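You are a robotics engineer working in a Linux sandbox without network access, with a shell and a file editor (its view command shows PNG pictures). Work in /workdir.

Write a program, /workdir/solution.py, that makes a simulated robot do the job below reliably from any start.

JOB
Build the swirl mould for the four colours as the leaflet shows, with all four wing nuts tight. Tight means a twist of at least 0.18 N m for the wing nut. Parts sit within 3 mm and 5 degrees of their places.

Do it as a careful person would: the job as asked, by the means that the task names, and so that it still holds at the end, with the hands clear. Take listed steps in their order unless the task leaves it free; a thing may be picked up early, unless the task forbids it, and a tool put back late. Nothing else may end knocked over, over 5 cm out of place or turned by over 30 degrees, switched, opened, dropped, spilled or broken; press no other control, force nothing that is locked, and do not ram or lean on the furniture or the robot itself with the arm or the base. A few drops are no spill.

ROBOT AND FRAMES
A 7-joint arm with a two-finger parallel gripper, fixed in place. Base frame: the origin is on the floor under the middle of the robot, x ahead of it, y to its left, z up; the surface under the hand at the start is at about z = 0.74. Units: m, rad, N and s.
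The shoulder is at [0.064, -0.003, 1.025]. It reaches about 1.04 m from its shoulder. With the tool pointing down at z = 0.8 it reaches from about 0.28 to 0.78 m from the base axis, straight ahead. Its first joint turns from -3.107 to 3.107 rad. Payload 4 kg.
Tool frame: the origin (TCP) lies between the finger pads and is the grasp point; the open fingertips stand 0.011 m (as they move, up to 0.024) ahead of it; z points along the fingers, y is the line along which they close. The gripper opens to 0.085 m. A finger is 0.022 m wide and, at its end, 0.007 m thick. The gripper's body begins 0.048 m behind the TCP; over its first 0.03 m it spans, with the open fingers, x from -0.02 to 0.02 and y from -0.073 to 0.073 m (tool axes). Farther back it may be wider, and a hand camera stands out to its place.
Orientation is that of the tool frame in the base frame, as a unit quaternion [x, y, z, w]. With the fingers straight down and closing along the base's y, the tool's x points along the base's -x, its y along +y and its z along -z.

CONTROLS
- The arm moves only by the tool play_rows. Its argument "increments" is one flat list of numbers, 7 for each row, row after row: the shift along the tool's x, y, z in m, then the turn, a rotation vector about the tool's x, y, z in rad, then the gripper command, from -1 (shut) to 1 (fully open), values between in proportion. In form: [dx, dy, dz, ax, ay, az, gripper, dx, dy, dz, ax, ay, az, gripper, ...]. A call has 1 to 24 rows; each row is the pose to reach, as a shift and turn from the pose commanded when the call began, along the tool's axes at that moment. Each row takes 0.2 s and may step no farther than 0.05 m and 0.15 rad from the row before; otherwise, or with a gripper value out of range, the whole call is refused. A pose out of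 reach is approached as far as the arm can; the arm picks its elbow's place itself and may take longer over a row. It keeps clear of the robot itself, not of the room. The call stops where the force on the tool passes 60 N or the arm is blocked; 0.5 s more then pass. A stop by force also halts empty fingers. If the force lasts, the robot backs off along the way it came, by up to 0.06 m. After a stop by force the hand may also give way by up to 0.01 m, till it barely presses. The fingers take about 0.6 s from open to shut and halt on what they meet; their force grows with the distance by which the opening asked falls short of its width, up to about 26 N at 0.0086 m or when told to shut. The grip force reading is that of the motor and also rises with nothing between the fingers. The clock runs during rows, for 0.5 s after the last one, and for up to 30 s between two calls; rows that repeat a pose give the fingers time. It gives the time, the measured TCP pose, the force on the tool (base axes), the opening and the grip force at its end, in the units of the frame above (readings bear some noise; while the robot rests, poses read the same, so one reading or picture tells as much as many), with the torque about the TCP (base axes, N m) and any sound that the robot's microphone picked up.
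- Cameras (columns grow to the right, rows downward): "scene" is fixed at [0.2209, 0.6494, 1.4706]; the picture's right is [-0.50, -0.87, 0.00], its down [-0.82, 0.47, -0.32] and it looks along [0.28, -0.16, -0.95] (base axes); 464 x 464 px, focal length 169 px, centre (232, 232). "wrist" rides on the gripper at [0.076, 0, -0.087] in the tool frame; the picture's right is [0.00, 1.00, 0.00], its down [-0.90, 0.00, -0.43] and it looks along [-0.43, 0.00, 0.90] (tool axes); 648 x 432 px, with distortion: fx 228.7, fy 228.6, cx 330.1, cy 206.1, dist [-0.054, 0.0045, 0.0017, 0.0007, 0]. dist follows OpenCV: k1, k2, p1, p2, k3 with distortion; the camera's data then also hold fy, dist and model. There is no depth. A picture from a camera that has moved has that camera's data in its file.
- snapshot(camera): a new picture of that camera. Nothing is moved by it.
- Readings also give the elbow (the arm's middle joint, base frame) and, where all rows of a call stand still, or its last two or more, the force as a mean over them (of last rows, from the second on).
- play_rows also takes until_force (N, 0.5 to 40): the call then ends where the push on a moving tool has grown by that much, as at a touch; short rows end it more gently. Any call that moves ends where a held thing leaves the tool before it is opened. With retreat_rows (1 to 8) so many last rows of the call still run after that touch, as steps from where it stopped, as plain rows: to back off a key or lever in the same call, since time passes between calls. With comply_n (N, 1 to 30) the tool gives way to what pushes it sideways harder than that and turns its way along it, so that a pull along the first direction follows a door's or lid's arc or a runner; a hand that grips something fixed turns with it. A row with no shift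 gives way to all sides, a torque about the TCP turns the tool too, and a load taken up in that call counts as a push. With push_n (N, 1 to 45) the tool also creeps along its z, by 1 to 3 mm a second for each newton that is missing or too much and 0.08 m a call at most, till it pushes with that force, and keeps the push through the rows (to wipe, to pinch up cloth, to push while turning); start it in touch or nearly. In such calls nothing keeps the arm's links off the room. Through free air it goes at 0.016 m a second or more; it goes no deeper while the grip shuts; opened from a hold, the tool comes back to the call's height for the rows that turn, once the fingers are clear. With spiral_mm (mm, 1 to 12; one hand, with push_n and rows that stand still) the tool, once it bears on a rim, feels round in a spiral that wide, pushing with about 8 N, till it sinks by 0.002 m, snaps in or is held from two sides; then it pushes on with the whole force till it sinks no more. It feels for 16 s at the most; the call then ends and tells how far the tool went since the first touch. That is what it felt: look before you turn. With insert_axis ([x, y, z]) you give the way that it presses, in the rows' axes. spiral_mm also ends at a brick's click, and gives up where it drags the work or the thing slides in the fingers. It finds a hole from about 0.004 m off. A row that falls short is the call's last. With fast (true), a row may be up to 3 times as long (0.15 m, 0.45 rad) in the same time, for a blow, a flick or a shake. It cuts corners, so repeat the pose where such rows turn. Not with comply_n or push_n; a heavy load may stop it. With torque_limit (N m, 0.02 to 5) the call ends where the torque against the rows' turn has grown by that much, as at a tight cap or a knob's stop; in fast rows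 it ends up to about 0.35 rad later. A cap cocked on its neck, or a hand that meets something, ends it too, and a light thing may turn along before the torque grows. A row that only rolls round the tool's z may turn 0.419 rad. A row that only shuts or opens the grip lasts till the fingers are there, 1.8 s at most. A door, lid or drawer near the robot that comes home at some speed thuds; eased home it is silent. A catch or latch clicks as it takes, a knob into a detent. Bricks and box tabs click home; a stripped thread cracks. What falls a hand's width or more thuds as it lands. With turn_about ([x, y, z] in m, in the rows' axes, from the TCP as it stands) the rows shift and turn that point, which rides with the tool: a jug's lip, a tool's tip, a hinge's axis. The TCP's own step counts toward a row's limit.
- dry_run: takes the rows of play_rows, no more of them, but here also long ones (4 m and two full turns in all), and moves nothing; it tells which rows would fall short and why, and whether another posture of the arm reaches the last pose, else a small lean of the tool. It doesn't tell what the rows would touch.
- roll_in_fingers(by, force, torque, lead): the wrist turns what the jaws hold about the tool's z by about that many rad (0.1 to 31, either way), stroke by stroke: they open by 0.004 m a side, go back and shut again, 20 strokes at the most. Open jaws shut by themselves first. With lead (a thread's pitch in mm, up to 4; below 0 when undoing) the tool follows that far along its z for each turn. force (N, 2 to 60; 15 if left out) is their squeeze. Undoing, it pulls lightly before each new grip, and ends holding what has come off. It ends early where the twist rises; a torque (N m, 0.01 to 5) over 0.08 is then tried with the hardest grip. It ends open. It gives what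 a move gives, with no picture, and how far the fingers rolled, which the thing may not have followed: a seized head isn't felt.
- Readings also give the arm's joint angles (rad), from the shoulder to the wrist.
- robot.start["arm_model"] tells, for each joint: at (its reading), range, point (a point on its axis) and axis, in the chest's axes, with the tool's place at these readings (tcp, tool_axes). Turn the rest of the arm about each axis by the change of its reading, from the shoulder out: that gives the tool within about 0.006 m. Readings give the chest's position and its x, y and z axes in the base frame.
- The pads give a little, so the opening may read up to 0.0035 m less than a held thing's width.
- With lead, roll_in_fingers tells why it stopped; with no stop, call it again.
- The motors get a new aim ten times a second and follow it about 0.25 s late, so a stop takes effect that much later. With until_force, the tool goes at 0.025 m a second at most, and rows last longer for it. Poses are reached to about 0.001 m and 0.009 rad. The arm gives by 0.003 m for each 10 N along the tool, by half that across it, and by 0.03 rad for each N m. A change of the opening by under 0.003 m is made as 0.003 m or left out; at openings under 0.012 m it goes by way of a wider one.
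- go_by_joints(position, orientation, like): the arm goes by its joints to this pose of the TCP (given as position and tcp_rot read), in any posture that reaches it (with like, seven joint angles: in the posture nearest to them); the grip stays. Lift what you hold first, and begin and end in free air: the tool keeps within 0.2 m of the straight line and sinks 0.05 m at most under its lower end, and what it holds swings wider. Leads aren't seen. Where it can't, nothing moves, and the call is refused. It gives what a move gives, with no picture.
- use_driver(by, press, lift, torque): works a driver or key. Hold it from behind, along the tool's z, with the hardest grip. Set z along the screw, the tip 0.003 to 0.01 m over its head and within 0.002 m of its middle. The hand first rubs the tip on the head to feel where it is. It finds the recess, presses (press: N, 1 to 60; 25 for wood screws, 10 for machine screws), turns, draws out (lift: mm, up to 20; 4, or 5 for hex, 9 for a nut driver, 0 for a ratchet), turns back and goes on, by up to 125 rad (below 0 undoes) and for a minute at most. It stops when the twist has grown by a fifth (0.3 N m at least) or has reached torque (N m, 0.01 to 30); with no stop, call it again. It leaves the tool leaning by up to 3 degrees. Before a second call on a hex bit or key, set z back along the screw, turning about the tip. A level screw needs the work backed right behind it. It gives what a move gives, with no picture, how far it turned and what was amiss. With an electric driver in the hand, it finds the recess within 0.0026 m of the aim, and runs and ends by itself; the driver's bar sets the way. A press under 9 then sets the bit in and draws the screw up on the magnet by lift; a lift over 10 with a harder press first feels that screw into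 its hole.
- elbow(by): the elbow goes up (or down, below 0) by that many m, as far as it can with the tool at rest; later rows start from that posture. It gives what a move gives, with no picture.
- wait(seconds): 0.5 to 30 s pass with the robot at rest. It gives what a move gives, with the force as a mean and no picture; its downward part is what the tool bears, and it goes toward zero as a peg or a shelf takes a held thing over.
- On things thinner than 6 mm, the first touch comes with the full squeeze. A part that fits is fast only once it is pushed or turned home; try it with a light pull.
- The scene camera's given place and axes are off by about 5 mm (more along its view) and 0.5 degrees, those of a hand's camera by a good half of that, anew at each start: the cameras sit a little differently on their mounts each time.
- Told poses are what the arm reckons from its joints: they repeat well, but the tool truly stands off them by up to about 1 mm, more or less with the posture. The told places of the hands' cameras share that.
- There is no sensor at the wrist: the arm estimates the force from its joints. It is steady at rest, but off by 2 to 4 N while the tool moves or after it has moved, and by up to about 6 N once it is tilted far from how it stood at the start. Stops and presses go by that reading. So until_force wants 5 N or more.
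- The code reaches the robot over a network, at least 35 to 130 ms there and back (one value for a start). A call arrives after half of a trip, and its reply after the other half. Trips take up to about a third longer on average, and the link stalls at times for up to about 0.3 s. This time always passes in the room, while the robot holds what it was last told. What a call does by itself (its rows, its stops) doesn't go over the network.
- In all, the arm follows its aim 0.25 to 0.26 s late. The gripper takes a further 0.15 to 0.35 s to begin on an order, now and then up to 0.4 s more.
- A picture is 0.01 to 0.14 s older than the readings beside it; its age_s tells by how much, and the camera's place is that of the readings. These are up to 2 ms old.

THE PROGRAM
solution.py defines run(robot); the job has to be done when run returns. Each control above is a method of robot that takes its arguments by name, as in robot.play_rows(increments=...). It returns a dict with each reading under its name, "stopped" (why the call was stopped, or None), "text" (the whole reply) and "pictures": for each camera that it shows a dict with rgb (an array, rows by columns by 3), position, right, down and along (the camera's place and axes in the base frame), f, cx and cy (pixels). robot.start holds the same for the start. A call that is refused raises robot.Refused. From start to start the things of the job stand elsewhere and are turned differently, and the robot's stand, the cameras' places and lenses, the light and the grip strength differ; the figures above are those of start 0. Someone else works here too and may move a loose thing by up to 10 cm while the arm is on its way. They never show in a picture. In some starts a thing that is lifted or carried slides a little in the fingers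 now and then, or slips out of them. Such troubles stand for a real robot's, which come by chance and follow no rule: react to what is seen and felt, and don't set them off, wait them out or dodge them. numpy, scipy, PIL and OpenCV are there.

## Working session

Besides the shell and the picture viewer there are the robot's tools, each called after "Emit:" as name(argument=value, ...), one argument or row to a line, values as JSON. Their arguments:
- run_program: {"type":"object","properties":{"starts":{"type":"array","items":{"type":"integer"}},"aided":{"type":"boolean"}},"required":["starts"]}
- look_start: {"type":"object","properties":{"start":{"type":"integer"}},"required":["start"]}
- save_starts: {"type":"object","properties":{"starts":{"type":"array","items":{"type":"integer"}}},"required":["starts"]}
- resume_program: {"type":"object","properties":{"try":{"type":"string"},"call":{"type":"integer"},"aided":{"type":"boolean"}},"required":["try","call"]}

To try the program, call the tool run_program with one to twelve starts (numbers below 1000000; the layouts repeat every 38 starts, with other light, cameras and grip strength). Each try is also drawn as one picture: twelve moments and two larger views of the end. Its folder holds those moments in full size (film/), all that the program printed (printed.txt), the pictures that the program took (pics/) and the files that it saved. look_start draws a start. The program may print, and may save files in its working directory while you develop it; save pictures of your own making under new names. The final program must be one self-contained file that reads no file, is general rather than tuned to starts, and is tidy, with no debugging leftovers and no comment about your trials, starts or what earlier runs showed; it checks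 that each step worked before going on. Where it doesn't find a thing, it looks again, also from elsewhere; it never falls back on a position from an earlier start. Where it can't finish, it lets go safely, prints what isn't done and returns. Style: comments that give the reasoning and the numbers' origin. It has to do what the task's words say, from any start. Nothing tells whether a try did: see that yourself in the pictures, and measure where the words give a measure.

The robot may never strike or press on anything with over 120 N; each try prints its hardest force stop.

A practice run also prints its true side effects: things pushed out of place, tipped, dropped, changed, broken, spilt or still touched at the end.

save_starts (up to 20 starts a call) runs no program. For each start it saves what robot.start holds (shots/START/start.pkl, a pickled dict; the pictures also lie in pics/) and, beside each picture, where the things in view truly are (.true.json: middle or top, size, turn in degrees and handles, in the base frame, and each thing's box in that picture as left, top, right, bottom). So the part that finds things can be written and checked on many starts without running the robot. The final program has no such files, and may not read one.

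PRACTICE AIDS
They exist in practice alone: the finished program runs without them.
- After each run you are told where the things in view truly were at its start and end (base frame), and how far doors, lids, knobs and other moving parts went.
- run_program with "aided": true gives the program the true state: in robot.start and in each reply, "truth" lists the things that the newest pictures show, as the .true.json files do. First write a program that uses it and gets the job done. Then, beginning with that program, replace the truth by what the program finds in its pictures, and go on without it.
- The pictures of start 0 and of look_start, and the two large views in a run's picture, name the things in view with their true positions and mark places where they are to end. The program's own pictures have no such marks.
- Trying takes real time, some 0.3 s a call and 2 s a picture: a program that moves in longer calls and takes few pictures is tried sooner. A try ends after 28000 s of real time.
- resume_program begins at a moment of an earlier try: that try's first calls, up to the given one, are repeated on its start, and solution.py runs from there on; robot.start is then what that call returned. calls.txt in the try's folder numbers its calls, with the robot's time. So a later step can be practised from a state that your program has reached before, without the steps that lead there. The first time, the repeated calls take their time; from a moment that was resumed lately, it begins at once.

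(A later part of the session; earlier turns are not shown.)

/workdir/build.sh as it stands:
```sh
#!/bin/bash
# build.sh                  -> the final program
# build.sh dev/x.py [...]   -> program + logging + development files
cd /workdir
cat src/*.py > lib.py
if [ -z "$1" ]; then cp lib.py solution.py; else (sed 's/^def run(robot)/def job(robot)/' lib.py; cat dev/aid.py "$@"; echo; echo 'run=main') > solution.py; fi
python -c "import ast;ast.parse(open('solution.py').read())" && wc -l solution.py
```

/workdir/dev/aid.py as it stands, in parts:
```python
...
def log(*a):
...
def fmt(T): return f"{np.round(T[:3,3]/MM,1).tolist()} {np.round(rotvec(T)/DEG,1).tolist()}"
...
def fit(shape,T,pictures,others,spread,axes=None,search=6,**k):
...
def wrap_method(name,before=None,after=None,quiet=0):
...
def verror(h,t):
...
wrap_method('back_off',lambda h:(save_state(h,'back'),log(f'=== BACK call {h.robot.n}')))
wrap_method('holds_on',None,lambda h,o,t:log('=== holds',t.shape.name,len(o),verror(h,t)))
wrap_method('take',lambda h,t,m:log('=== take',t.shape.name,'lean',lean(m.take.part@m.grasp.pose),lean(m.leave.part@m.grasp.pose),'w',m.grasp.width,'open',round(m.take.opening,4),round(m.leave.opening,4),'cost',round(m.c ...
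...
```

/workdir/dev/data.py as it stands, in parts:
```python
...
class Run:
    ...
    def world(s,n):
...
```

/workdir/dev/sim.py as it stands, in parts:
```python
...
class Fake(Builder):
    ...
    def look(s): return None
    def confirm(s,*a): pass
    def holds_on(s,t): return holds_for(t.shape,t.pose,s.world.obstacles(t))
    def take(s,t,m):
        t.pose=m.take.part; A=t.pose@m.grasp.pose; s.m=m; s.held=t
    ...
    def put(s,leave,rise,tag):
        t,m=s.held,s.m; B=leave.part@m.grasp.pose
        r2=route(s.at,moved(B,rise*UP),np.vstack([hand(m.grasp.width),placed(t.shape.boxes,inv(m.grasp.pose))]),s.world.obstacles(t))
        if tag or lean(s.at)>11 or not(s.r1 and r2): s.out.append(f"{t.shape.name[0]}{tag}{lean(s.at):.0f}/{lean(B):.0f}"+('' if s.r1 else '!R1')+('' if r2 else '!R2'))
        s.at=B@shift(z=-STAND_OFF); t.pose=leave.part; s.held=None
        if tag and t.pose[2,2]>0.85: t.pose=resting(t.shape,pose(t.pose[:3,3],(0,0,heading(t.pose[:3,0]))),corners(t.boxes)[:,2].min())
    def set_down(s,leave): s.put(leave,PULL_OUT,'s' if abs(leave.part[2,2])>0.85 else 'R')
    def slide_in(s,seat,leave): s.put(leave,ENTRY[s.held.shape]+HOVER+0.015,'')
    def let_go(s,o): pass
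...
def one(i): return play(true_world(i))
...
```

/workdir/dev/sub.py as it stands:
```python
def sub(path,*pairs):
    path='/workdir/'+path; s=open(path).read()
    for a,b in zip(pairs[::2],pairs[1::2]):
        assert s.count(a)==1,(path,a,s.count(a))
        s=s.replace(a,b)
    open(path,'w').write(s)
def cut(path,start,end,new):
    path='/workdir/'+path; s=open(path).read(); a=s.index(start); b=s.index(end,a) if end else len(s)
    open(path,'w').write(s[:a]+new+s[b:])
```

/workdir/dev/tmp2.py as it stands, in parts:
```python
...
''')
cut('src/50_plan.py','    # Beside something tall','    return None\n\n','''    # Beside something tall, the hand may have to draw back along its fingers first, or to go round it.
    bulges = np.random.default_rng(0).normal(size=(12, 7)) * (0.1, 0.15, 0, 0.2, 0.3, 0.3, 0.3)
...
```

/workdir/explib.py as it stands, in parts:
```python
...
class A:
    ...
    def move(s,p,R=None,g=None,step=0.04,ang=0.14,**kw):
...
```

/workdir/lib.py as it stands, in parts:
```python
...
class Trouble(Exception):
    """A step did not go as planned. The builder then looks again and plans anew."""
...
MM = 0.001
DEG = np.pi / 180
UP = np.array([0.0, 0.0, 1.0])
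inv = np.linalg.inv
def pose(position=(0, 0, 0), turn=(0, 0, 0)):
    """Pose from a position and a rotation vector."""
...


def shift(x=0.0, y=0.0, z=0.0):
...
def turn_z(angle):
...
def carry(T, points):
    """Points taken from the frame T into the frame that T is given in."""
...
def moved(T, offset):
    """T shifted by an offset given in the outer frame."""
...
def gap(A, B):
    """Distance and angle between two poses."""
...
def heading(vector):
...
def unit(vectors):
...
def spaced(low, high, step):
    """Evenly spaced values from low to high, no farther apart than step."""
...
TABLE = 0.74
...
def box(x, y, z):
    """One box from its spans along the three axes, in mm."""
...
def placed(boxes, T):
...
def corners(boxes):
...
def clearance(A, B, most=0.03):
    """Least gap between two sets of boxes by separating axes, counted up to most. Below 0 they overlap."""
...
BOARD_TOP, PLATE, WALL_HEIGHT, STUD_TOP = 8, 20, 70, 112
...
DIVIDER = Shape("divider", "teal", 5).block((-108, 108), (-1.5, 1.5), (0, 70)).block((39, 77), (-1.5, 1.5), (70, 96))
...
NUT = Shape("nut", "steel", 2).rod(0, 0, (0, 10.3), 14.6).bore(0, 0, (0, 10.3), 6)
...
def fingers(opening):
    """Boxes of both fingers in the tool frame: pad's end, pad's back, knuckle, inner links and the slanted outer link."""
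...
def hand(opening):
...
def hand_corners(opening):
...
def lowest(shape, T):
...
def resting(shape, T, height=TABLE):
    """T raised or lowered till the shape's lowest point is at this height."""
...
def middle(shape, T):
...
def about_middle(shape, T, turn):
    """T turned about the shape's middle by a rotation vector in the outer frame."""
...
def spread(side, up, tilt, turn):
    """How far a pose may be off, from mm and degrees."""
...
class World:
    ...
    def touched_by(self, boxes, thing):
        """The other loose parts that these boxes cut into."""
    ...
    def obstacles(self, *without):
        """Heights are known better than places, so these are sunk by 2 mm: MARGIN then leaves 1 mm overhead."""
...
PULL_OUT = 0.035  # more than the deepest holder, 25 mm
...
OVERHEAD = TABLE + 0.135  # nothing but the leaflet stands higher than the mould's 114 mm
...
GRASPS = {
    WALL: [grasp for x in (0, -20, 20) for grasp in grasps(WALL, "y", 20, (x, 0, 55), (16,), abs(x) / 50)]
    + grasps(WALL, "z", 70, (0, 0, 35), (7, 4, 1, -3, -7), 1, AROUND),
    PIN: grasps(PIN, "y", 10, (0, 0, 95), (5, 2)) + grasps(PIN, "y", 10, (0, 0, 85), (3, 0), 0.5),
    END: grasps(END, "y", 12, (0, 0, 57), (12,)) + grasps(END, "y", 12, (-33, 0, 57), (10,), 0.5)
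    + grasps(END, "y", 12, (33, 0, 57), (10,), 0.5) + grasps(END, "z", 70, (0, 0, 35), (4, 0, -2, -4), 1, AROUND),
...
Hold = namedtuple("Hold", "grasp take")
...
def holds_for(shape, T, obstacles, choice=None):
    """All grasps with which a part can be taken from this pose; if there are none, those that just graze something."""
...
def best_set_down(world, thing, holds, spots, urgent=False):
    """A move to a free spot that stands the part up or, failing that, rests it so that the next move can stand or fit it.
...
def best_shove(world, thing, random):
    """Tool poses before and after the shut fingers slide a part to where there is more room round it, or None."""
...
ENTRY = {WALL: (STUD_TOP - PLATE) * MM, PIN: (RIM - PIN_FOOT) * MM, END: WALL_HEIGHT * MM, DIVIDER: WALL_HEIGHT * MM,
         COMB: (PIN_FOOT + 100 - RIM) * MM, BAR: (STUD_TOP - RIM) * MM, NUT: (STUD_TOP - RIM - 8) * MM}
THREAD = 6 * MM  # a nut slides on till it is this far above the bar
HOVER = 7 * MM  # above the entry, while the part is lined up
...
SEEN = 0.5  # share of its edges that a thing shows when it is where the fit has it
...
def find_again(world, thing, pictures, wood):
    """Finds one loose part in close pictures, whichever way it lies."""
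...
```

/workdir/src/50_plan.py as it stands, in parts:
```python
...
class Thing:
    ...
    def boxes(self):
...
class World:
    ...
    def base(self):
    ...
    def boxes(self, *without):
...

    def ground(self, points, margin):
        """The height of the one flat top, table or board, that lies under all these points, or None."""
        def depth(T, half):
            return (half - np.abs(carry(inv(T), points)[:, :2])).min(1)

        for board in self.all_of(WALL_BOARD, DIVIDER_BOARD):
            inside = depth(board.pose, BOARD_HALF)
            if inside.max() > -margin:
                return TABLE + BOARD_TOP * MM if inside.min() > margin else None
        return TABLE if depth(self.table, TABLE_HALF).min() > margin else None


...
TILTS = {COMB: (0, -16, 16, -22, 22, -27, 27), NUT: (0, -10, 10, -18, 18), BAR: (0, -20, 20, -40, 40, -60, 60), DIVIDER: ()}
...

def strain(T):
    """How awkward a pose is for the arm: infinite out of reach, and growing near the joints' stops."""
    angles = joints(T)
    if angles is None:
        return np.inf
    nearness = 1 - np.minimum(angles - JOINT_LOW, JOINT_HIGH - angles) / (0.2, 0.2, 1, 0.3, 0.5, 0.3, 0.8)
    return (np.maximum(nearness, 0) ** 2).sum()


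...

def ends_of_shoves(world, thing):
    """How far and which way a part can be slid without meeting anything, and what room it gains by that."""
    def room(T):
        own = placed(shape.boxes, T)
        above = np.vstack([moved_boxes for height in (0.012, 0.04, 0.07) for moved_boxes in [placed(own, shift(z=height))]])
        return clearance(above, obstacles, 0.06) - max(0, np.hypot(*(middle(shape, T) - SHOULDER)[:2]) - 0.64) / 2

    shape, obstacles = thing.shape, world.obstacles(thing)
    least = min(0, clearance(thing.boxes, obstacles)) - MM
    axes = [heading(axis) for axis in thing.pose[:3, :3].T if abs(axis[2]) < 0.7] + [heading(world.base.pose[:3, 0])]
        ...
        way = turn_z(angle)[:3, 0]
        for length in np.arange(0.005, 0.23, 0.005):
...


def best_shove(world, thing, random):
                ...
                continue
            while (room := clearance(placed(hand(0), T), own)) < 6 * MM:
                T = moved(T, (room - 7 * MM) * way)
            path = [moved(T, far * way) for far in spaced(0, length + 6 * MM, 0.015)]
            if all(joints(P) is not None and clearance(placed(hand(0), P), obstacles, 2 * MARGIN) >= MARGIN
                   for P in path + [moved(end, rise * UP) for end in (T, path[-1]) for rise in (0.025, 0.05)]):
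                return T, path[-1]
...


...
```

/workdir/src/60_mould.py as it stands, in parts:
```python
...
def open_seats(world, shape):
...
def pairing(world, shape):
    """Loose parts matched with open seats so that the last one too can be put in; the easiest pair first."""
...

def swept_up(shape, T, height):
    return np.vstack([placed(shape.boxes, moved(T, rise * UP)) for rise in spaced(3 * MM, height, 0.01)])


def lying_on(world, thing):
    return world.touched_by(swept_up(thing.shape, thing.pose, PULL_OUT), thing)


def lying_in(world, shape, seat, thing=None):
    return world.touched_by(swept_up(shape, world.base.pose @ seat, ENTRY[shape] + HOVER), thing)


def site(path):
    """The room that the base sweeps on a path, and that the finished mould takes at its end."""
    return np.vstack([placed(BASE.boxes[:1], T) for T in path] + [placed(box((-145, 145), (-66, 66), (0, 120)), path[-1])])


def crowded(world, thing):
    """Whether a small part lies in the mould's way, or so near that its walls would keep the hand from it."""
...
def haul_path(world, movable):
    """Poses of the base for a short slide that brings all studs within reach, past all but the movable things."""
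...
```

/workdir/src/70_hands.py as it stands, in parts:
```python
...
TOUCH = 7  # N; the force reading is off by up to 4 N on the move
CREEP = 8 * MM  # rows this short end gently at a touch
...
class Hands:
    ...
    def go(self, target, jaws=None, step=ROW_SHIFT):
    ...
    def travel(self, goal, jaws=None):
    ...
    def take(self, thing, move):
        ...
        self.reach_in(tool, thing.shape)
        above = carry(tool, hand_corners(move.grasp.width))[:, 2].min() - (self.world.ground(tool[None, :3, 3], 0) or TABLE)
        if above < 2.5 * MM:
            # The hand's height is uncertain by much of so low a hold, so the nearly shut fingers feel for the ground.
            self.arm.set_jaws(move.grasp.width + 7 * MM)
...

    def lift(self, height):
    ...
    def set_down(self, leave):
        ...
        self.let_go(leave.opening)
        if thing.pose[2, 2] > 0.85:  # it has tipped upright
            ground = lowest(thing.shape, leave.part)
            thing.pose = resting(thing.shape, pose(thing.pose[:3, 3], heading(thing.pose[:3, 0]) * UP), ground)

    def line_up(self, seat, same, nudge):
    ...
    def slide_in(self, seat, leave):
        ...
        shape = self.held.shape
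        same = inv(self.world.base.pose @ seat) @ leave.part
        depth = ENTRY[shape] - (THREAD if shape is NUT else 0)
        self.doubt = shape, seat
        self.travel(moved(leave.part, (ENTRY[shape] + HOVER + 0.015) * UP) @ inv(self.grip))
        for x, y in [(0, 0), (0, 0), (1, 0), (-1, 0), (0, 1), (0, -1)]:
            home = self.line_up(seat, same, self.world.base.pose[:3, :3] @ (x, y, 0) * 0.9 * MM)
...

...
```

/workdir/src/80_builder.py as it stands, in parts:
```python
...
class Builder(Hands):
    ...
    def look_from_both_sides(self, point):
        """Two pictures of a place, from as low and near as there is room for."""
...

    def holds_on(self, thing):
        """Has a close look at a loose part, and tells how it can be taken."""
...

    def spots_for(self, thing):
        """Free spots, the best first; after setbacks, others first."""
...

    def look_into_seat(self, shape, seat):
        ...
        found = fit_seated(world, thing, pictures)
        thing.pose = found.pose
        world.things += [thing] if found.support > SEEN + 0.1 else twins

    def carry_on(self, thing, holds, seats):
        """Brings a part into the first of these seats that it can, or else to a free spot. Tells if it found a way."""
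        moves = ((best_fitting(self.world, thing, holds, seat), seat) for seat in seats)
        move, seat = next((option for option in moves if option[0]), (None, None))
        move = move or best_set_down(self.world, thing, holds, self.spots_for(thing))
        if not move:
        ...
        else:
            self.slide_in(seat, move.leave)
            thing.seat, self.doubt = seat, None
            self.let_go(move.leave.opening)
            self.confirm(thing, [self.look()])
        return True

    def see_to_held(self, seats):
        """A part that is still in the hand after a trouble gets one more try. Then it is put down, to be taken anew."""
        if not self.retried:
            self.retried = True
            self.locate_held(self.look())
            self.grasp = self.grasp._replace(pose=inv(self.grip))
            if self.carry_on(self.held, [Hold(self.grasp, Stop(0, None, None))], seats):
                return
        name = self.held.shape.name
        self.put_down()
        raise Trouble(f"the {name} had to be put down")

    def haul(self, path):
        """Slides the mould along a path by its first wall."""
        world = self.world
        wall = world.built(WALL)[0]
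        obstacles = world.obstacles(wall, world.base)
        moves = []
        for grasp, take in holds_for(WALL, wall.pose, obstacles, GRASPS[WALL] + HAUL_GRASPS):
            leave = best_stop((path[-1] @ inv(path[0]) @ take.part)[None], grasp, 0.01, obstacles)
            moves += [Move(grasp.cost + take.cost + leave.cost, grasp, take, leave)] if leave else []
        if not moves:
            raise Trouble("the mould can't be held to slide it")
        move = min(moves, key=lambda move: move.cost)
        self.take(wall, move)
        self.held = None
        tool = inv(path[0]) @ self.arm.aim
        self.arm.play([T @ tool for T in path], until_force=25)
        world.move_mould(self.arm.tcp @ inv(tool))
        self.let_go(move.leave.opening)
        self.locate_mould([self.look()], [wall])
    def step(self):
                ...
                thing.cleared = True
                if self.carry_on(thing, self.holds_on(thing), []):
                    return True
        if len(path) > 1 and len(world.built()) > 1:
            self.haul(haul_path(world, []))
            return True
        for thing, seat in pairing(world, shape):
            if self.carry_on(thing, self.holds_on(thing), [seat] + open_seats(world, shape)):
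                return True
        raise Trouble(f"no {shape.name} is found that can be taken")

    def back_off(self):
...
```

```bash
cd /workdir; cat src/45_find.py
```

```text
# ---------------------------------------------------------------------------
# Finding: colour tells roughly where a thing is, then its edges tell exactly.
# ---------------------------------------------------------------------------

# Colours count against the table's wood, which takes out the light and the camera's cast.
# Each is log(R/G) and log(G/B), how far the two may be off, and the range of log(G).
TINTS = {
    "wood": (0.0, 0.0, 0.16, -1.0, 0.4),
    "slate": (-0.33, -0.48, 0.09, -0.9, -0.08),
    "paper": (-0.17, -0.28, 0.11, -0.05, 1.0),
    "grey": (-0.22, -0.37, 0.09, -0.15, 0.3),
    "white": (-0.19, -0.32, 0.11, 0.15, 1.0),
    "steel": (-0.19, -0.32, 0.11, -0.35, 1.0),
    "neutral": (-0.19, -0.32, 0.2, -9, 9),
    "black": (-0.19, -0.32, 0.13, -1.6, -0.45),
    "pink": (0.42, -0.55, 0.3, -1.6, 0.4),
    "teal": (-1.4, -0.36, 0.75, -1.6, 0.5),
    "brass": (0.08, 0.75, 0.55, -1.2, 0.8),
}
COLOURED = ("pink", "teal", "brass")  # these show on shaded sides as well; the others on lit tops only
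LAYER = 6 * MM


def colours(picture):
    light = np.log(cv2.GaussianBlur(picture.rgb, (0, 0), 0.6) + 4)
    return np.dstack([light[..., 0] - light[..., 1], light[..., 1] - light[..., 2], light[..., 1]])


def wood_colour(pictures):
    """The wood is by far the largest warm-coloured thing in view."""
    pixels = np.vstack([colours(picture)[::3, ::3].reshape(-1, 3) for picture in pictures])
    return np.median(pixels[np.all((pixels[:, :2] > (0.08, 0.15)) & (pixels[:, :2] < (0.6, 0.75)), axis=1)], axis=0)


def likeness(colour, tint):
    """How much each pixel looks like a tint, from 0 to 1. "bare" is wood or board, and "edge" is any contrast."""
    if tint == "something":
        return 1 - likeness(colour, "bare")
    if tint == "bare":
        return np.maximum(likeness(colour, "wood"), likeness(colour, "slate"))
    if tint == "edge":
        light = np.exp(colour[..., 2])
        slope = np.hypot(*np.gradient(light)) / (light + 0.25)
        return slope / (slope + 0.06)
    red, yellow, width, darkest, brightest = TINTS[tint]
    off = np.hypot(colour[..., 0] - red, colour[..., 1] - yellow) / width
    lit = np.minimum(colour[..., 2] - darkest, brightest - colour[..., 2]) / 0.15 + 0.5
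    return np.clip(lit, 0, 1) / (1 + off**6)


def probes(shape, T):
    """What a shape should show from above, as (tint, points): its colour, its upper edges, and the ground beside it."""
    points, normals = shape.faces.transpose(1, 0, 2)
    inner = carry(T, points[normals @ T[2, :3] > (-0.5 if shape.tint in COLOURED else 0.5)])
    points, _, one, other = (shape.edges[shape.radii == 0] @ T[:3, :3].T).transpose(1, 0, 2)
    points, out = points + T[:3, 3], (one + other) * (1, 1, 0)
    upper = points[np.maximum(one[:, 2], other[:, 2]) > 0.5]
    outer = (points + max(4, shape.step * 0.7) * MM * unit(out))[np.linalg.norm(out, axis=1) > 0.3]
    boxes = placed(shape.boxes, T)
    apart = (np.abs(np.einsum("nbk,bik->nbi", outer[:, None] - boxes[:, 3], boxes[:, :3])) - boxes[:, 4]).max(2).min(1)
    outer = outer[(apart > 2 * MM) & (outer[:, 2] > inner[:, 2].min() - 10 * MM)]
    ground = {"wood": "paper", "slate": "wood"}.get(shape.tint, "bare")
    random = np.random.default_rng(0)
    return [(tint, random.permutation(points)[:70]) for tint, points in ((shape.tint, inner), ("edge", upper), (ground, outer))]


def outline_map(picture, boxes):
    """For each pixel, the height of the highest of the boxes that it may show, or 0."""
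    tops = np.zeros(picture.rgb.shape[:2], np.float32)
    for ends in sorted(corners(boxes).reshape(-1, 8, 3), key=lambda ends: ends[:, 2].max()):
        outline = cv2.convexHull(np.rint(picture.project((ends[:, None] + ends) / 2)).astype(np.int32).reshape(-1, 2))
        cv2.fillConvexPoly(tops, outline, ends[:, 2].max())
        cv2.polylines(tops, [outline], True, ends[:, 2].max(), 3)
    return tops


class Survey:
    """Pictures of one area from several sides, less what known things account for in them."""

    def __init__(self, pictures, wood, area, half, cell):
        self.pictures, self.area, self.half, self.cell = pictures, at_height(area, 0), np.array(half), cell
        self.colours = [(colours(picture) - own).astype(np.float32)
                        for picture, own in zip(pictures, np.broadcast_to(wood, (len(pictures), 3)))]
        # A pixel that is accounted for tells only about places above the thing that it shows.
        self.tops = [np.pad(outline_map(picture, picture.hand[:-3])[2:-2, 2:-2] * 2, 2, constant_values=2) for picture in pictures]
        self.open = [np.float32(tops == 0) for tops in self.tops]
        self.images = {}
        grid = np.stack(np.meshgrid(*(np.arange(-h, h, cell) for h in half), [0], indexing="ij"), -1)[:, :, 0]
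        self.floor = carry(self.area, grid)

    def cover(self, boxes, tint=None):
        """Accounts for the pixels where these boxes are; given their tint, only for those that show it, as things may lie on them."""
        self.images = {}
        for picture, colour, mask, tops in zip(self.pictures, self.colours, self.open, self.tops):
            own = outline_map(picture, boxes)
            shown = (own > 0) * (likeness(colour, tint) if tint else 1)
            mask *= 1 - shown
            np.maximum(tops, own * (shown > 0.1), out=tops)

    def confine(self):
        """Leaves out what is grey beyond the area: floor and walls have the colours of steel and of the mould."""
        rim = np.vstack([self.floor[0], self.floor[:, -1], self.floor[-1, ::-1], self.floor[::-1, 0]]) + TABLE * UP
        for picture, colour, mask, tops in zip(self.pictures, self.colours, self.open, self.tops):
            beyond = cv2.fillPoly(np.ones_like(mask), [np.rint(picture.project(rim)).astype(np.int32)], 0)
            mask *= 1 - beyond * likeness(colour, "neutral")
            np.maximum(tops, beyond * 2, out=tops)
        return self

    def vote(self, tint, pixels, heights):
        """In what share of the pictures points at these pixels and heights show a tint. Unseen ones count as undecided."""
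        if tint not in self.images:
            self.images[tint] = [np.dstack([likeness(colour, tint) * mask, mask, tops])
                                 for colour, mask, tops in zip(self.colours, self.open, self.tops)]
        shown, seen = 0.1, 0.3
        for votes, mask, tops in (cv2.split(sample(*entry)) for entry in zip(self.images[tint], pixels)):
            shown, seen = shown + votes, seen + np.maximum(mask, tops < heights)
        return shown / seen

    def share(self, tint, points):
        return self.vote(tint, (picture.project(points[None]) for picture in self.pictures), points[:, 2])[0]

    def layer(self, tint, height):
        """The share all over the area at one height. The projection is smooth, so every fourth cell is enough for it."""
        coarse = cv2.resize(self.floor, None, fx=0.25, fy=0.25) + height * UP
        pixels = (cv2.resize(np.float32(picture.project(coarse)), self.floor.shape[1::-1]) for picture in self.pictures)
        return self.vote(tint, pixels, float(height))

    def score(self, shape, T):
        return np.mean([self.share(tint, points).mean() for tint, points in probes(shape, T)])

    def search(self, shape, lying, count):
        """The best places for a shape that lies so, over all shifts and turns on the table: (score, pose) pairs."""
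        sets = probes(shape, lying)
        points = np.vstack([points for _, points in sets])
        weights = np.hstack([np.full(len(points), 1 / len(points) / len(sets), np.float32) for _, points in sets])
        keys = [(tint, round(z / LAYER)) for tint, points in sets for z in points[:, 2]]
        layers = sorted(set(keys))
        layer = np.array([layers.index(key) for key in keys])
        centre = points[np.argmin(np.linalg.norm(sets[0][1] - sets[0][1].mean(0), axis=1))] * (1, 1, 0)
        size = np.linalg.norm((points - centre)[:, :2], axis=1).max()
        rim = int(size / self.cell) + 2
        volume = np.pad([self.layer(tint, points[layer == i, 2].mean()) for i, (tint, _) in enumerate(layers)],
                        ((0, 0), (rim, rim), (rim, rim)))
        stride = max(1, round(shape.step * 0.6 * MM / self.cell))
        cells = np.argwhere(volume[np.unique(layer[:len(sets[0][1])])].max(0)[::stride, ::stride] > 0.4) * stride
        yaws = np.linspace(0, 2 * np.pi, max(24, int(6 * size / stride / self.cell)), endpoint=False)
        scores = np.zeros((len(cells), len(yaws)))
        for i, yaw in enumerate(yaws):
            steps = np.rint(carry(turn_z(yaw), points - centre)[:, :2] / self.cell).astype(int)
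            offsets = (layer * volume.shape[1] + steps[:, 0]) * volume.shape[2] + steps[:, 1]
            scores[:, i] = volume.take((cells @ (volume.shape[2], 1))[:, None] + offsets) @ weights
        found = []
        while len(found) < count and scores.max(initial=0) > 0.05:
            best, i = np.unravel_index(scores.argmax(), scores.shape)
            spot = self.area @ shift(*((cells[best] - rim) * self.cell - self.half))
            found.append((scores[best, i], spot @ turn_z(yaws[i]) @ pose(-centre) @ lying))
            scores[np.linalg.norm(cells - cells[best], axis=1) * self.cell < 0.02] = 0
        return found

    def hunt(self, shape):
        """Likely poses of a shape at any tilt and height, the best first.

        Many random poses each climb towards where all pictures show the shape's colour and edges. The laggards drop out.
        """
        size, origin = np.array([self.cell, self.cell, 3 * MM]), np.r_[-self.half, TABLE]
        tint, edge = (np.pad(np.dstack([self.layer(tint, z) for z in np.arange(TABLE, TABLE + 0.15, size[2])]), 1) for tint in (shape.tint, "edge"))
        edge *= ndimage.maximum_filter(tint, 3)
        cells = np.argwhere((tint > 0.6) & (edge > 0.3))
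        if not len(cells):
            return []
        random, centre = np.random.default_rng(0), middle(shape, np.eye(4))
        rims, _, one, other = random.permutation(shape.edges)[:60].transpose(1, 0, 2)
        points = np.vstack([rims, random.permutation(shape.faces[:, 0])[:20], (rims + 8 * MM * unit(one + other))[:20]]) - centre
        length = np.linalg.norm(points, axis=1).max()

        def merit(places, turns):
            """The colour has to fill the shape, and to end where it does."""
            cloud = np.float32(turns.as_matrix() / size[:, None]) @ np.float32(points.T) + np.float32((places - origin) / size + 1.5)[..., None]
            at = np.ravel_multi_index(tuple(cloud.astype(int).transpose(1, 0, 2)), tint.shape, mode="clip")
            return tint.take(at[:, :-20]).mean(1) - 0.4 * tint.take(at[:, -20:]).mean(1) + 2 * edge.take(at[:, :60]).mean(1)

        turns = Rotation.random(40000, random)
        places = origin + (random.choice(cells, len(turns)) - 1) * size - turns.apply(random.choice(points[:60], len(turns)))
        scores = merit(places, turns)
        for scale, climbers in zip(np.geomspace(1, 0.15, 16), np.geomspace(800, 40, 16).astype(int)):
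            best = leaders(scores, np.rint(places / (2 * length)), climbers).repeat(10000 // climbers)
            # Each try varies only some of the six freedoms, since a long thing is far better fixed in some than in others.
            change = random.normal(0, scale, (len(best), 6)) * random.random((len(best), 6)) ** 3
            change[::len(best) // climbers] = 0
            places, turns = places[best] + turns[best].apply(change[:, :3]) * 0.4 * length, turns[best] * Rotation.from_rotvec(change[:, 3:])
            scores = merit(places, turns).reshape(climbers, -1)
            best = scores.argmax(1) + np.arange(climbers) * scores.shape[1]
            places, turns, scores = places[best], turns[best], scores.max(1)
        return [self.area @ pose(places[i], turns[i].as_rotvec()) @ pose(-centre) for i in np.argsort(-scores)]


def leaders(scores, groups, count):
    """Indices of the best scores. Each counts for less the more there are ahead of it in its group, so that no place takes all."""
    order = np.argsort(-scores)[:20 * count]
    ahead = Counter()
    handicap = []
    for group in map(tuple, groups[order]):
        handicap.append(ahead[group] / count)
        ahead[group] += 1
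    return order[np.argsort(handicap - scores[order])[:count]]


def lowest(shape, T):
    return carry(T, shape.edges[:, 0])[:, 2].min()


def resting(shape, T, height=TABLE):
    """T raised or lowered till the shape's lowest point is at this height."""
    return moved(T, (height - lowest(shape, T)) * UP)


def middle(shape, T):
    return carry(T, (corners(shape.boxes).min(0) + corners(shape.boxes).max(0)) / 2)


def about_middle(shape, T, turn):
    """T turned about the shape's middle by a rotation vector in the outer frame."""
    return pose(middle(shape, T), turn) @ pose(-middle(shape, T)) @ T


def farthest(shape, A, B):
    """How far a shape's corners lie apart at most between two poses."""
    points = corners(shape.boxes)
    return np.linalg.norm(carry(A, points) - carry(B, points), axis=1).max()


def settled(shape, T):
    """Most things lie flat on the table or on a board, and bars on their rails."""
    axis = T[:3, np.argmax(np.abs(T[2, :3]))]
    for option in (about_middle(shape, T, np.cross(axis * np.sign(axis[2]), UP)), T):
        level = np.clip(round((lowest(shape, option) - TABLE) / (BOARD_TOP * MM)), 0, 2 if shape is BAR else 1)
        option = resting(shape, option, TABLE + level * BOARD_TOP * MM)
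        if farthest(shape, T, option) < 3.5 * MM and gap(T, option)[1] < 6 * DEG:
            return option
    return T


def spread(side, up, tilt, turn):
    """How far a pose may be off, from mm and degrees."""
    return np.array([side * MM, side * MM, up * MM, tilt * DEG, tilt * DEG, turn * DEG])


def lying(shape, *turns):
    """Poses of a shape, turned about its length by so many degrees, halfway between table and board."""
    return [resting(shape, turn_x(turn * DEG), TABLE + BOARD_TOP * MM / 2) for turn in turns]


# How many there are of each thing, how they may lie, and how far off their colour may put them.
# Large things come first, as they hide small ones.
Kind = namedtuple("Kind", "count poses spread")
KINDS = {
    LEAFLET: Kind(1, [shift(z=TABLE + 3 * MM) @ turn_x(55 * DEG)], spread(8, 1, 0.5, 2)),
    BASE: Kind(1, [shift(z=TABLE)], spread(4, 0.3, 0.05, 1.5)),
    WALL: Kind(2, lying(WALL, 0, 90, -90), spread(4, 4, 1, 1.5)),
    DIVIDER: Kind(3, lying(DIVIDER, 0, 90, -90), spread(4, 4, 1, 1.5)),
    END: Kind(2, lying(END, 0, 90, -90), spread(4, 4, 1.5, 4)),
    PIN: Kind(2, lying(PIN, 0, 90), spread(3, 4, 2, 3)),
    COMB: Kind(1, lying(COMB, 0, 90, 180), spread(4, 4, 2, 3)),
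    BAR: Kind(2, [shift(z=TABLE + 0.016)] + lying(BAR, 0), spread(4, 4, 1.5, 3)),
    NUT: Kind(4, lying(NUT, 0, 90, 118), spread(3, 4, 8, 10)),
}
BOARDS = Kind(2, [shift(z=TABLE)], spread(5, 0.3, 0.05, 2))
FALLEN = spread(4, 4, 5, 4)
Sighting = namedtuple("Sighting", "merit pose")
CONVINCING = 0.98  # colour score plus edge support: real things come to 1.0 or more, chance matches to 0.95 or less


def sighting(survey, shape, T, others, play):
    """A fit near T and its merit. A few edges match anywhere, and nothing lies under the table's top."""
    one = fit(shape, T, survey.pictures, others, play)
    if lowest(shape, one.pose) < TABLE - 5 * MM and shape in SEATS:
        return Sighting(0, one.pose)
    return Sighting(one.support * min(1, one.count / 100) + survey.score(shape, one.pose), one.pose)


def turned_over(shape, T):
    """The other three ways that a shape's body can fill the same place."""
    centre = shape.boxes[0, 3] if shape is DIVIDER else middle(shape, np.eye(4))
    return [T @ pose(centre, np.pi * axis) @ pose(-centre) for axis in np.eye(3)]


def right_way_round(shape, T, pictures, others):
    """Only their grooves tell the two sides of a wall or an end apart. Grooves out of sight count as undecided."""
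    def shown(T):
        one = fit(shape.grooves, T, pictures, others, spread(0.3, 0.3, 0.1, 0.1), search=0)
        return (one.support * one.count + 3) / (one.count + 10)

    return max((T, T @ turn_z(np.pi)), key=shown) if shape.grooves else T


def find(survey, shape, kind, others, hints=(), anyhow=False):
    """Poses of up to kind.count things of one shape, the clearest first.

    Hints are places where one was seen before. With anyhow, the things may have fallen and lie in any way.
    """
    def new(T):
        return all(clearance(placed(shape.boxes, T), placed(shape.boxes, old)) > (-MM if shape is not DIVIDER else -2.5 * MM)
                   and np.linalg.norm(middle(shape, T) - middle(shape, old)) > 5 * MM for old in found)

    def sightings_near(poses, play):
        return [sighting(survey, shape, T, others, play) for T in poses]

    guesses = [guess for T in kind.poses for guess in survey.search(shape, T, 6 * kind.count)]
    guesses = [T for _, T in sorted(guesses, key=lambda guess: -guess[0])]
    sightings = sightings_near(hints, kind.spread) + sightings_near(survey.hunt(shape) if anyhow else [], FALLEN)
    found = []
    # One thing gives rise to many guesses, so they are tried a few at a time, and weeded after each find.
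    for _ in range(kind.count + 1):
        sightings += sightings_near([about_middle(shape, T, turn * UP) for T in guesses[:4] for turn in (0, np.pi)], kind.spread)
        sightings = [seen for seen in sightings if new(seen.pose)]
        if anyhow and sightings:
            T = max(sightings, key=lambda seen: seen.merit).pose
            sightings += sightings_near([T, *turned_over(shape, T)], FALLEN)
        best = max((seen for seen in sightings if new(seen.pose)), key=lambda seen: seen.merit, default=None)
        found += [best.pose] if best and best.merit > CONVINCING else []
        guesses = [T for T in guesses[4:] if new(T)]
        if len(found) == kind.count:
            break
    return found
```

```bash
cd /workdir; cat src/40_vision.py; cat lg.sh ov.sh
```

```text
# ---------------------------------------------------------------------------
# Seeing: pictures from the hand camera, and the fit of a shape's edges to them.
# ---------------------------------------------------------------------------


def sample(image, pixels, how=cv2.INTER_LINEAR):
    """Values of an image at a two-dimensional array of (column, row) pairs."""
    return cv2.remap(image, pixels.astype(np.float32), None, how, borderMode=cv2.BORDER_REPLICATE)


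class Picture:
    def __init__(self, data, tool, opening, mount):
        self.rgb = np.asarray(data["rgb"], np.float32)
        self.focal = np.array([data["f"], data.get("fy", data["f"])])
        self.centre = np.array([data["cx"], data["cy"]]) - 0.5  # told from the first pixel's corner
        self.distortion = data.get("dist", np.zeros(5))
        self.tool, self.opening = tool, opening
        self.hand = placed(np.vstack([fingers(opening), BODY]), self.tool)
        self.set_mount(mount)

    def set_mount(self, mount):
        self.place = self.tool @ mount
        self.eye = self.place[:3, 3]

    def project(self, points):
        """Pixels of points in the base frame. Points behind or far beside the camera land off the picture."""
        local = (points - self.eye) @ self.place[:3, :3]
        x, y = np.moveaxis(np.clip(local[..., :2] / np.maximum(local[..., 2:], 1e-3), -2.2, 2.2), -1, 0)
        k1, k2, p1, p2 = self.distortion[:4]
        square = x * x + y * y
        radial = 1 + square * (k1 + k2 * square)
        bent = np.stack([x * radial + 2 * p1 * x * y + p2 * (square + 2 * x * x),
                         y * radial + 2 * p2 * x * y + p1 * (square + 2 * y * y)], axis=-1)
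        return bent * self.focal + self.centre

    def inside(self, pixels, margin=3):
        rows, columns = self.rgb.shape[:2]
        return np.all((pixels > margin) & (pixels < (columns - 1 - margin, rows - 1 - margin)), axis=-1)


def camera_place(data):
    axes = np.c_[data["right"], data["down"], data["along"]]
    return pose(data["position"], Rotation.from_matrix(axes).as_rotvec())


def seen_edges(shape, T, picture, others):
    """Points and tangents, in the shape's frame, of the edges that the picture should show."""
    points, tangents, one, other = shape.edges.transpose(1, 0, 2)
    sight = unit(carry(inv(T), picture.eye) - points)
    sideways = np.cross(tangents, sight)
    points = points + shape.radii[:, None] * unit(sideways)
    # A face seen at under 3 degrees, or an edge seen end on, gives no line of its own.
    keep = (np.maximum((one * sight).sum(1), (other * sight).sum(1)) > 0.05) | (shape.radii != 0)
    keep &= (np.linalg.norm(sideways, axis=1) > 0.2) & picture.inside(picture.project(carry(T, points)))
    boxes = np.vstack([placed(shape.cores, T), others, NO_BOXES if shape.name == "pads" else picture.hand])
    lifted = points + 1.5 * MM * sight
    keep[keep] = ~hidden(carry(T, lifted[keep]), picture.eye, boxes)
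    return points[keep], tangents[keep]


PROFILE_STEP = 0.25  # px


class Trace:
    """One picture's contrast across a shape's edges, and how each edge moves as the shape does."""

    def __init__(self, picture, points, tangents, frame, reach):
        self.pixels = picture.project(points)
        along = unit(picture.project(points + 0.1 * MM * tangents) - self.pixels)
        self.across = along[:, ::-1] * (1, -1)
        moves = picture.project(points + 0.1 * MM * np.eye(3)[:, None]) - self.pixels
        self.pull = (moves * self.across).sum(2).T / (0.1 * MM)
        self.points = points
        self.rates = self.rates_in(frame)
        self.offsets = np.arange(-reach, reach + 1e-6, PROFILE_STEP)
        taps = np.arange(-reach - 0.5, reach + 0.5 + 1e-6, PROFILE_STEP)
        line = self.pixels[:, None] + taps[:, None] * self.across[:, None]
        profile = sum(sample(picture.rgb, line + k * along[:, None], cv2.INTER_CUBIC) for k in (-1, 0, 1)) / 3
        change = np.linalg.norm(profile[:, 4:] - profile[:, :-4], axis=2)
        # Contrast is taken against the brightness, so that dark parts count too.
        self.contrast = change / (profile[:, 2:-2].mean(2) + 40)
        self.change = change

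    def rates_in(self, frame):
        """Pixels that each edge moves for a shift along, or a turn about, the axes of a frame."""
        axes = frame[:3, :3]
        return np.hstack([self.pull @ axes, np.cross(self.points - frame[:3, 3], self.pull) @ axes])

    def peaks(self):
        """Offset of the edge nearest to each sample, in px, and its contrast."""
        rows = np.arange(len(self.change))
        last = len(self.offsets) - 2
        at = np.argmax(self.change * np.exp(-0.5 * (self.offsets / self.offsets[-1]) ** 2), axis=1).clip(1, last)
        for _ in range(3):
            at = (at + np.argmax(self.change[rows[:, None], at[:, None] + (-1, 0, 1)], axis=1) - 1).clip(1, last)
        before, top, after = self.change[rows[:, None], at[:, None] + (-1, 0, 1)].T
        fine = np.clip(0.5 * (before - after) / np.minimum(before - 2 * top + after, -1e-6), -1, 1)
        return self.offsets[at] + PROFILE_STEP * fine, self.contrast[rows, at] * (top >= np.maximum(before, after))


Fit = namedtuple("Fit", "pose support count")
FAINT = 0.09  # contrast of an edge that is just told from the grain


def settle(lines, change, spread):
    """One step of least squares. Faint edges and those far from the model count little."""
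    rates = np.vstack([line.rates for line in lines]) * spread
    offsets, contrast = np.hstack([line.peaks() for line in lines])
    weighted = rates.T * contrast**2 / (contrast**2 + FAINT**2) / (1 + (offsets / (0.3 * lines[0].offsets[-1])) ** 2)
    return change + spread * np.linalg.solve(weighted @ rates + np.eye(len(spread)), weighted @ offsets - change / spread)


def best_change(lines, spread):
    """The change, within the spread, that brings most contrast under the edges: a narrowing random search."""
    rates = np.vstack([line.rates for line in lines])
    contrast = np.vstack([line.contrast for line in lines])
    some = slice(None, None, len(rates) // 500 + 1)
    rates, merit = rates[some], (contrast / (contrast + 2 * FAINT))[some]
    merit[:, [0, -1]] = 0
    rows, middle = np.arange(len(rates)), merit.shape[1] // 2
    random = np.random.default_rng(0)
    best = np.zeros((1, len(spread)))
    for scale in (1.0, 0.4, 0.15):
        trials = np.vstack([best, random.normal(best[random.integers(len(best), size=1200)], scale)])
        at = np.rint((trials * spread) @ rates.T / PROFILE_STEP + middle).astype(int).clip(0, 2 * middle)
        best = trials[np.argsort(0.002 * (trials**2).sum(1) - merit[rows, at].mean(1))[:12]]
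    return best[0] * spread


def fit(shape, T, pictures, others, spread, frame=None, search=6):
    """Lays the shape's edges on the pictures, starting from the pose T.

    spread holds how far T may be off: three shifts and three turns in the given frame, or else
    about the shape's middle. A search over that range, up to `search` px, picks the right lines; least squares
    then settles on them. support is the share of the expected edges that were found in place.
    """
    spread = np.asarray(spread, float)
    if frame is None:
        frame = pose(carry(T, corners(shape.boxes).mean(0)))
    seen = [(picture, *seen_edges(shape, T, picture, others)) for picture in pictures]
    seen = [entry for entry in seen if len(entry[1]) >= 6]
    if not seen:
        return Fit(T, 0.0, 0)

    def posed(change):
        return frame @ pose(change[:3], change[3:]) @ inv(frame) @ T

    def traces(change, reach):
        now = posed(change)
        return [Trace(picture, carry(now, points), tangents @ now[:3, :3].T, frame, reach)
                for picture, points, tangents in seen]

    change = best_change(traces(np.zeros(6), search), spread) if search else np.zeros(6)
    for reach in (2.5, 1.75, 1.5):
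        change = settle(traces(change, reach), change, spread)
    lines = traces(change, 1.5)
    offsets, contrast = np.hstack([line.peaks() for line in lines])
    return Fit(posed(settle(lines, change, spread)), np.mean((np.abs(offsets) < 0.8) & (contrast > FAINT)), len(offsets))


def calibrate(pictures, mount, base):
    """The camera's true place on the hand, from pictures taken with open jaws.

    The finger pads fix where it sits. The base, which lies flat and stays put from one picture to
    the next, fixes how it is turned. The unknowns are six for the mount and six for the base.
    """
    shape = pads(np.mean([picture.opening for picture in pictures]))

    def traces(change, reach, with_base):
        lines = []
        for picture in pictures:
            picture.set_mount(mount @ pose(change[:3], change[3:6]))
            for target, T in [(shape, picture.tool), (BASE, base @ pose(change[6:9], change[9:]))][:1 + with_base]:
                points, tangents = seen_edges(target, T, picture, NO_BOXES)
                if len(points) > 20:
                    lines.append(Trace(picture, carry(T, points), tangents @ T[:3, :3].T, T, reach))
                    lines[-1].rates = np.hstack([-lines[-1].rates_in(picture.place), (target is BASE) * lines[-1].rates])
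        return lines

    change = best_change(traces(np.zeros(12), 22, False), np.array([3 * MM] * 3 + [0] * 9))
    change += best_change(traces(change, 6, True), np.array([0.3 * MM] * 3 + [0.3 * DEG] * 3 + [3 * MM, 3 * MM, 0, 0, 0, 0.5 * DEG]))
    spread = np.array([4 * MM] * 3 + [0.4 * DEG] * 3 + [5 * MM, 5 * MM, 0.5 * MM, 0.03 * DEG, 0.03 * DEG, 1 * DEG])
    for reach in (2.5, 2.5, 1.75, 1.5, 1.5):
        change = settle(traces(change, reach, True), change, spread)
    return mount @ pose(change[:3], change[3:6])


#!/bin/bash
# lg.sh run from to
sed -n "$2,$3p" runs/$1/log.txt | sed 's/play_rows/pr/; s/ j3=[-0-9.]*//; s/M=\[[^]]*\] //; s/{.mean force.*//; s/.until_force.: /uf/; s/the force on the tool changed by about/dF/; s/, /,/g' | grep -v snapshot | cut -c1-${4:-130}
#!/bin/bash
grep -n '^===' runs/$1/log.txt | grep -v -E 'STEP|BACK|ROUND' | sed 's/=== //; s/0000000000[0-9]*//; s/the arm did not get where it should//; s/; the commanded.*//; s/, /,/g' | cut -c1-${2:-105}
```

```bash
cd /workdir/dev; cat > tmp.py <<'EOF'
from sub import *
sub('src/70_hands.py',
'''        same = inv(self.world.base.pose @ seat) @ leave.part
        depth = ENTRY[shape] - (THREAD if shape is NUT else 0)
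        self.doubt = shape, seat
        self.travel(moved(leave.part, (ENTRY[shape] + HOVER + 0.015) * UP) @ inv(self.grip))
''','''        short = lowest(shape, leave.part) - lowest(shape, self.world.base.pose @ seat)
        same = inv(self.world.base.pose @ seat) @ moved(leave.part, -short * UP)
        depth = ENTRY[shape] - short
        self.doubt = shape, seat
        self.travel(moved(leave.part, (depth + HOVER + 0.015) * UP) @ inv(self.grip))
''',
'''        above = carry(tool, hand_corners(move.grasp.width))[:, 2].min() - (self.world.ground(tool[None, :3, 3], 0) or TABLE)
        if above < 2.5 * MM:
''','''        above = self.world.headroom(placed(hand(move.grasp.width), tool), thing)
        if above < 2.5 * MM:
''',
'''        if thing.pose[2, 2] > 0.85:  # it has tipped upright
            ground = lowest(thing.shape, leave.part)
            thing.pose = resting(thing.shape, pose(thing.pose[:3, 3], heading(thing.pose[:3, 0]) * UP), ground)
''','''        thing.pose = tipped(thing.shape, thing.pose, lowest(thing.shape, leave.part))

    def shove(self, thing, start, end):
        """Slides a part along with the shut fingers."""
        self.travel(moved(start, SHOVE_RISE * UP), 0)
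        self.release = 0
        if self.arm.go(start, step=CREEP, until_force=TOUCH) and gap(self.arm.tcp, start)[0] > 4 * MM:
            raise Trouble(f"the fingers met something on their way to the {thing.shape.name}")
        self.arm.go(moved(self.arm.aim, end[:3, 3] - start[:3, 3]), step=CREEP, until_force=TOUCH)
        way = (self.arm.tcp - start)[:3, 3] * (1, 1, 0)
        thing.pose = moved(thing.pose, way - SHOVE_RUN_UP * unit(way))
        self.go(moved(self.arm.aim, -3 * MM * unit(way)))
        self.lift(SHOVE_RISE)
''')
sub('src/50_plan.py',
'''    def ground(self, points, margin):''','''    def headroom(self, boxes, thing):
        """How far boxes can sink before they meet anything but this thing, counted up to 3 mm."""
        below = np.vstack([self.room, self.boxes(thing)])
        return next((far for far in np.arange(-2, 3, 0.25) * MM if clearance(placed(boxes, shift(z=-far)), below) < 0), 3 * MM)

    def ground(self, points, margin):''',
'''def strain(T):''','''def tipped(shape, T, ground):
    """How a part comes to lie that is let go at a tilt."""
    if abs(T[2, 2]) < np.cos((max(TILTS.get(shape) or [0]) + 5) * DEG):
        return T
    return resting(shape, about_middle(shape, T, unit(np.cross(T[:3, 2], UP * T[2, 2])) * np.arccos(min(abs(T[2, 2]), 1))), ground)


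def strain(T):''',
'''            while (room := clearance(placed(hand(0), T), own)) < 6 * MM:
                T = moved(T, (room - 7 * MM) * way)
            path = [moved(T, far * way) for far in spaced(0, length + 6 * MM, 0.015)]''',
'''            while (room := clearance(placed(hand(0), T), own)) < SHOVE_RUN_UP - MM:
                T = moved(T, (room - SHOVE_RUN_UP) * way)
            path = [moved(T, far * way) for far in spaced(0, length + SHOVE_RUN_UP, 0.015)]''',
'for rise in (0.025, 0.05)]):','for rise in (SHOVE_RISE / 2, SHOVE_RISE)]):',
'''def ends_of_shoves(world, thing):''','''SHOVE_RUN_UP, SHOVE_RISE = 7 * MM, 0.05


def ends_of_shoves(world, thing):''')
EOF
python tmp.py; cd ..; grep -n "ground" src/70_hands.py
```

```text
128:            # The hand's height is uncertain by much of so low a hold, so the nearly shut fingers feel for the ground.
```

```bash
cd /workdir/dev; cat > tmp.py <<'EOF'
from sub import *
cut('src/60_mould.py','def swept_up(','def site(','''def lying_on(world, thing):
    """The loose parts that would be lifted along with this one."""
    return world.touched_by(np.vstack([placed(thing.boxes, shift(z=rise)) for rise in spaced(3 * MM, PULL_OUT, 0.01)]), thing)


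def lying_on_mould(world):
    return world.touched_by(placed(box((-145, 145), (-66, 66), (PLATE, 130)), world.base.pose), None)


def wrong_way_round(world, shape, seat, T):
    return shape is DIVIDER and T[:3, 0] @ (world.base.pose @ seat)[:3, 0] < 0


''')
cut('src/80_builder.py','    def holds_on(self, thing):','    def spots_for(','''    def look_closely(self, thing):
        point = (*middle(thing.shape, thing.pose)[:2], min(corners(thing.boxes)[:, 2].max(), OVERHEAD))
        find_again(self.world, thing, self.look_from_both_sides(np.array(point)), self.wood)

    def holds_on(self, thing, choice):
        """What failed once might fail again, so setbacks bring some chance into the holds' costs."""
        return [Hold(grasp, take._replace(cost=take.cost + self.random.uniform(0, min(0.3 * self.setbacks, 2))))
                for grasp, take in holds_for(thing.shape, thing.pose, self.world.obstacles(thing), choice)]

''')
sub('src/80_builder.py',
'''        thing.pose = found.pose
        world.things += [thing] if found.support > SEEN + 0.1 else twins

    def carry_on(self, thing, holds, seats):''','''        thing.pose = found.pose
        turned = fit(shape, found.pose @ turn_z(np.pi), pictures, world.boxes(), spread(0.7, 0.05, 0.05, 0.4), search=4)
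        world.things += [thing] if found.support > max(SEEN + 0.1, turned.support * (shape is DIVIDER)) else twins

    def carry_on(self, thing, holds, seats, urgent=False):''',
'best_set_down(self.world, thing, holds, self.spots_for(thing))','best_set_down(self.world, thing, holds, self.spots_for(thing), urgent)',
'''        else:
            self.slide_in(seat, move.leave)
            thing.seat, self.doubt = seat, None
            self.let_go(move.leave.opening)
            self.confirm(thing, [self.look()])
        return True
''','''            return True
        self.slide_in(seat, move.leave)
        thing.seat, self.doubt = None if wrong_way_round(self.world, thing.shape, seat, move.leave.part) else seat, None
        self.let_go(move.leave.opening)
        if thing.seat is not None:
            self.confirm(thing, [self.look()])
        return True

    def handle(self, thing, seats, urgent=False):
        """Has a close look at a loose part and moves it on, by a usual hold if one will do. Tells if it found a way."""
        self.look_closely(thing)
        return any(self.carry_on(thing, self.holds_on(thing, choice(thing.shape)), seats, urgent)
                   for choice in (GRASPS.get, odd_grasps))

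    def next_part(self, shape):
        """Moves one part of this kind on, after whatever has fallen on the mould or on that part."""
        world = self.world
        pairs, seats = pairing(world, shape), open_seats(world, shape)
        if self.setbacks > 2:
            pairs = [pairs[i] for i in self.random.permutation(len(pairs))]
        fallen = lying_on_mould(world) + [other for thing, _ in pairs for other in lying_on(world, thing)]
        queue = {thing: seats if thing.shape is shape else [] for thing in fallen}
        queue.update({thing: [seat] + seats for thing, seat in pairs if thing not in fallen})
        if any(self.handle(thing, its_seats, thing in fallen) for thing, its_seats in queue.items()):
            return
        for thing in queue:
            if path := best_shove(world, thing, self.random):
                self.setbacks += 1
                self.shove(thing, *path)
                return
        raise Trouble(f"no {shape.name} is found that can be taken")
''',
'if self.carry_on(thing, self.holds_on(thing), []):','if self.handle(thing, []):',
'''            self.haul(haul_path(world, []))
            return True
        for thing, seat in pairing(world, shape):
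            if self.carry_on(thing, self.holds_on(thing), [seat] + open_seats(world, shape)):
                return True
        raise Trouble(f"no {shape.name} is found that can be taken")
''','''            self.haul(haul_path(world, []))
        else:
            self.next_part(shape)
        return True
''')
sub('dev/aid.py',"wrap_method('holds_on',None,lambda h,o,t:log('=== holds',t.shape.name,len(o),verror(h,t)))",
"wrap_method('holds_on',None,lambda h,o,t,c:log('=== holds',t.shape.name,len(o),verror(h,t) or fmt(t.pose)))\nwrap_method('shove',lambda h,t,a,b:log('=== shove',t.shape.name,fmt(a),np.round((b-a)[:3,3]/MM)))")
sub('dev/sim.py','''    def holds_on(s,t): return holds_for(t.shape,t.pose,s.world.obstacles(t))
''','''    def look_closely(s,t): pass
    def shove(s,t,a,b): s.out.append('shove'); t.pose=moved(t.pose,(b-a)[:3,3]-SHOVE_RUN_UP*unit((b-a)[:3,3]))
''','''        if tag and t.pose[2,2]>0.85: t.pose=resting(t.shape,pose(t.pose[:3,3],(0,0,heading(t.pose[:3,0]))),corners(t.boxes)[:,2].min())
''','''        if tag: t.pose=tipped(t.shape,t.pose,lowest(t.shape,t.pose))
''','''s.put(leave,ENTRY[s.held.shape]+HOVER+0.015,'')''','''t=s.held; short=lowest(t.shape,leave.part)-lowest(t.shape,s.world.base.pose@seat); s.put(leave,ENTRY[t.shape]-short+HOVER+0.015,''); t.pose=moved(t.pose,-short*UP*(t.shape is DIVIDER))''')
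EOF
python tmp.py; cd ..; ./build.sh dev/full.py; cd dev; OMP_NUM_THREADS=1 timeout 550 python sim.py 0 1 11 14 17 28 33 35
```

```text
2382 solution.py
0 bs0/0 ns30/42 H35,3 n30/60 20s
1 cs0/16 bs0/0 nR20/20 H75,0 w20/20 n30/60 n30/60 25s
11 cs0/27 ns30/42 H75,0 wR20/70 w50/40 d20/20 n20/70 n20/70 21s
14 nR10/10 H105,48 d20/20 d40/40 n20/70 n32/60 nR0/0 n60/30 22s
17 H36,2 d20/20 d30/30 n20/70 nR0/0 nR0/0 n30/60 27s
28 nR20/20 n20/70 n30/60 nR30/30 n20/70 17s
33 d20/20 n20/70 n30/60 nR0/0 n40/50 16s
35 ns20/52 H24,0 cs0/63 n20/70 nR0/0 !no nut is found that can be taken [0] 20s
```

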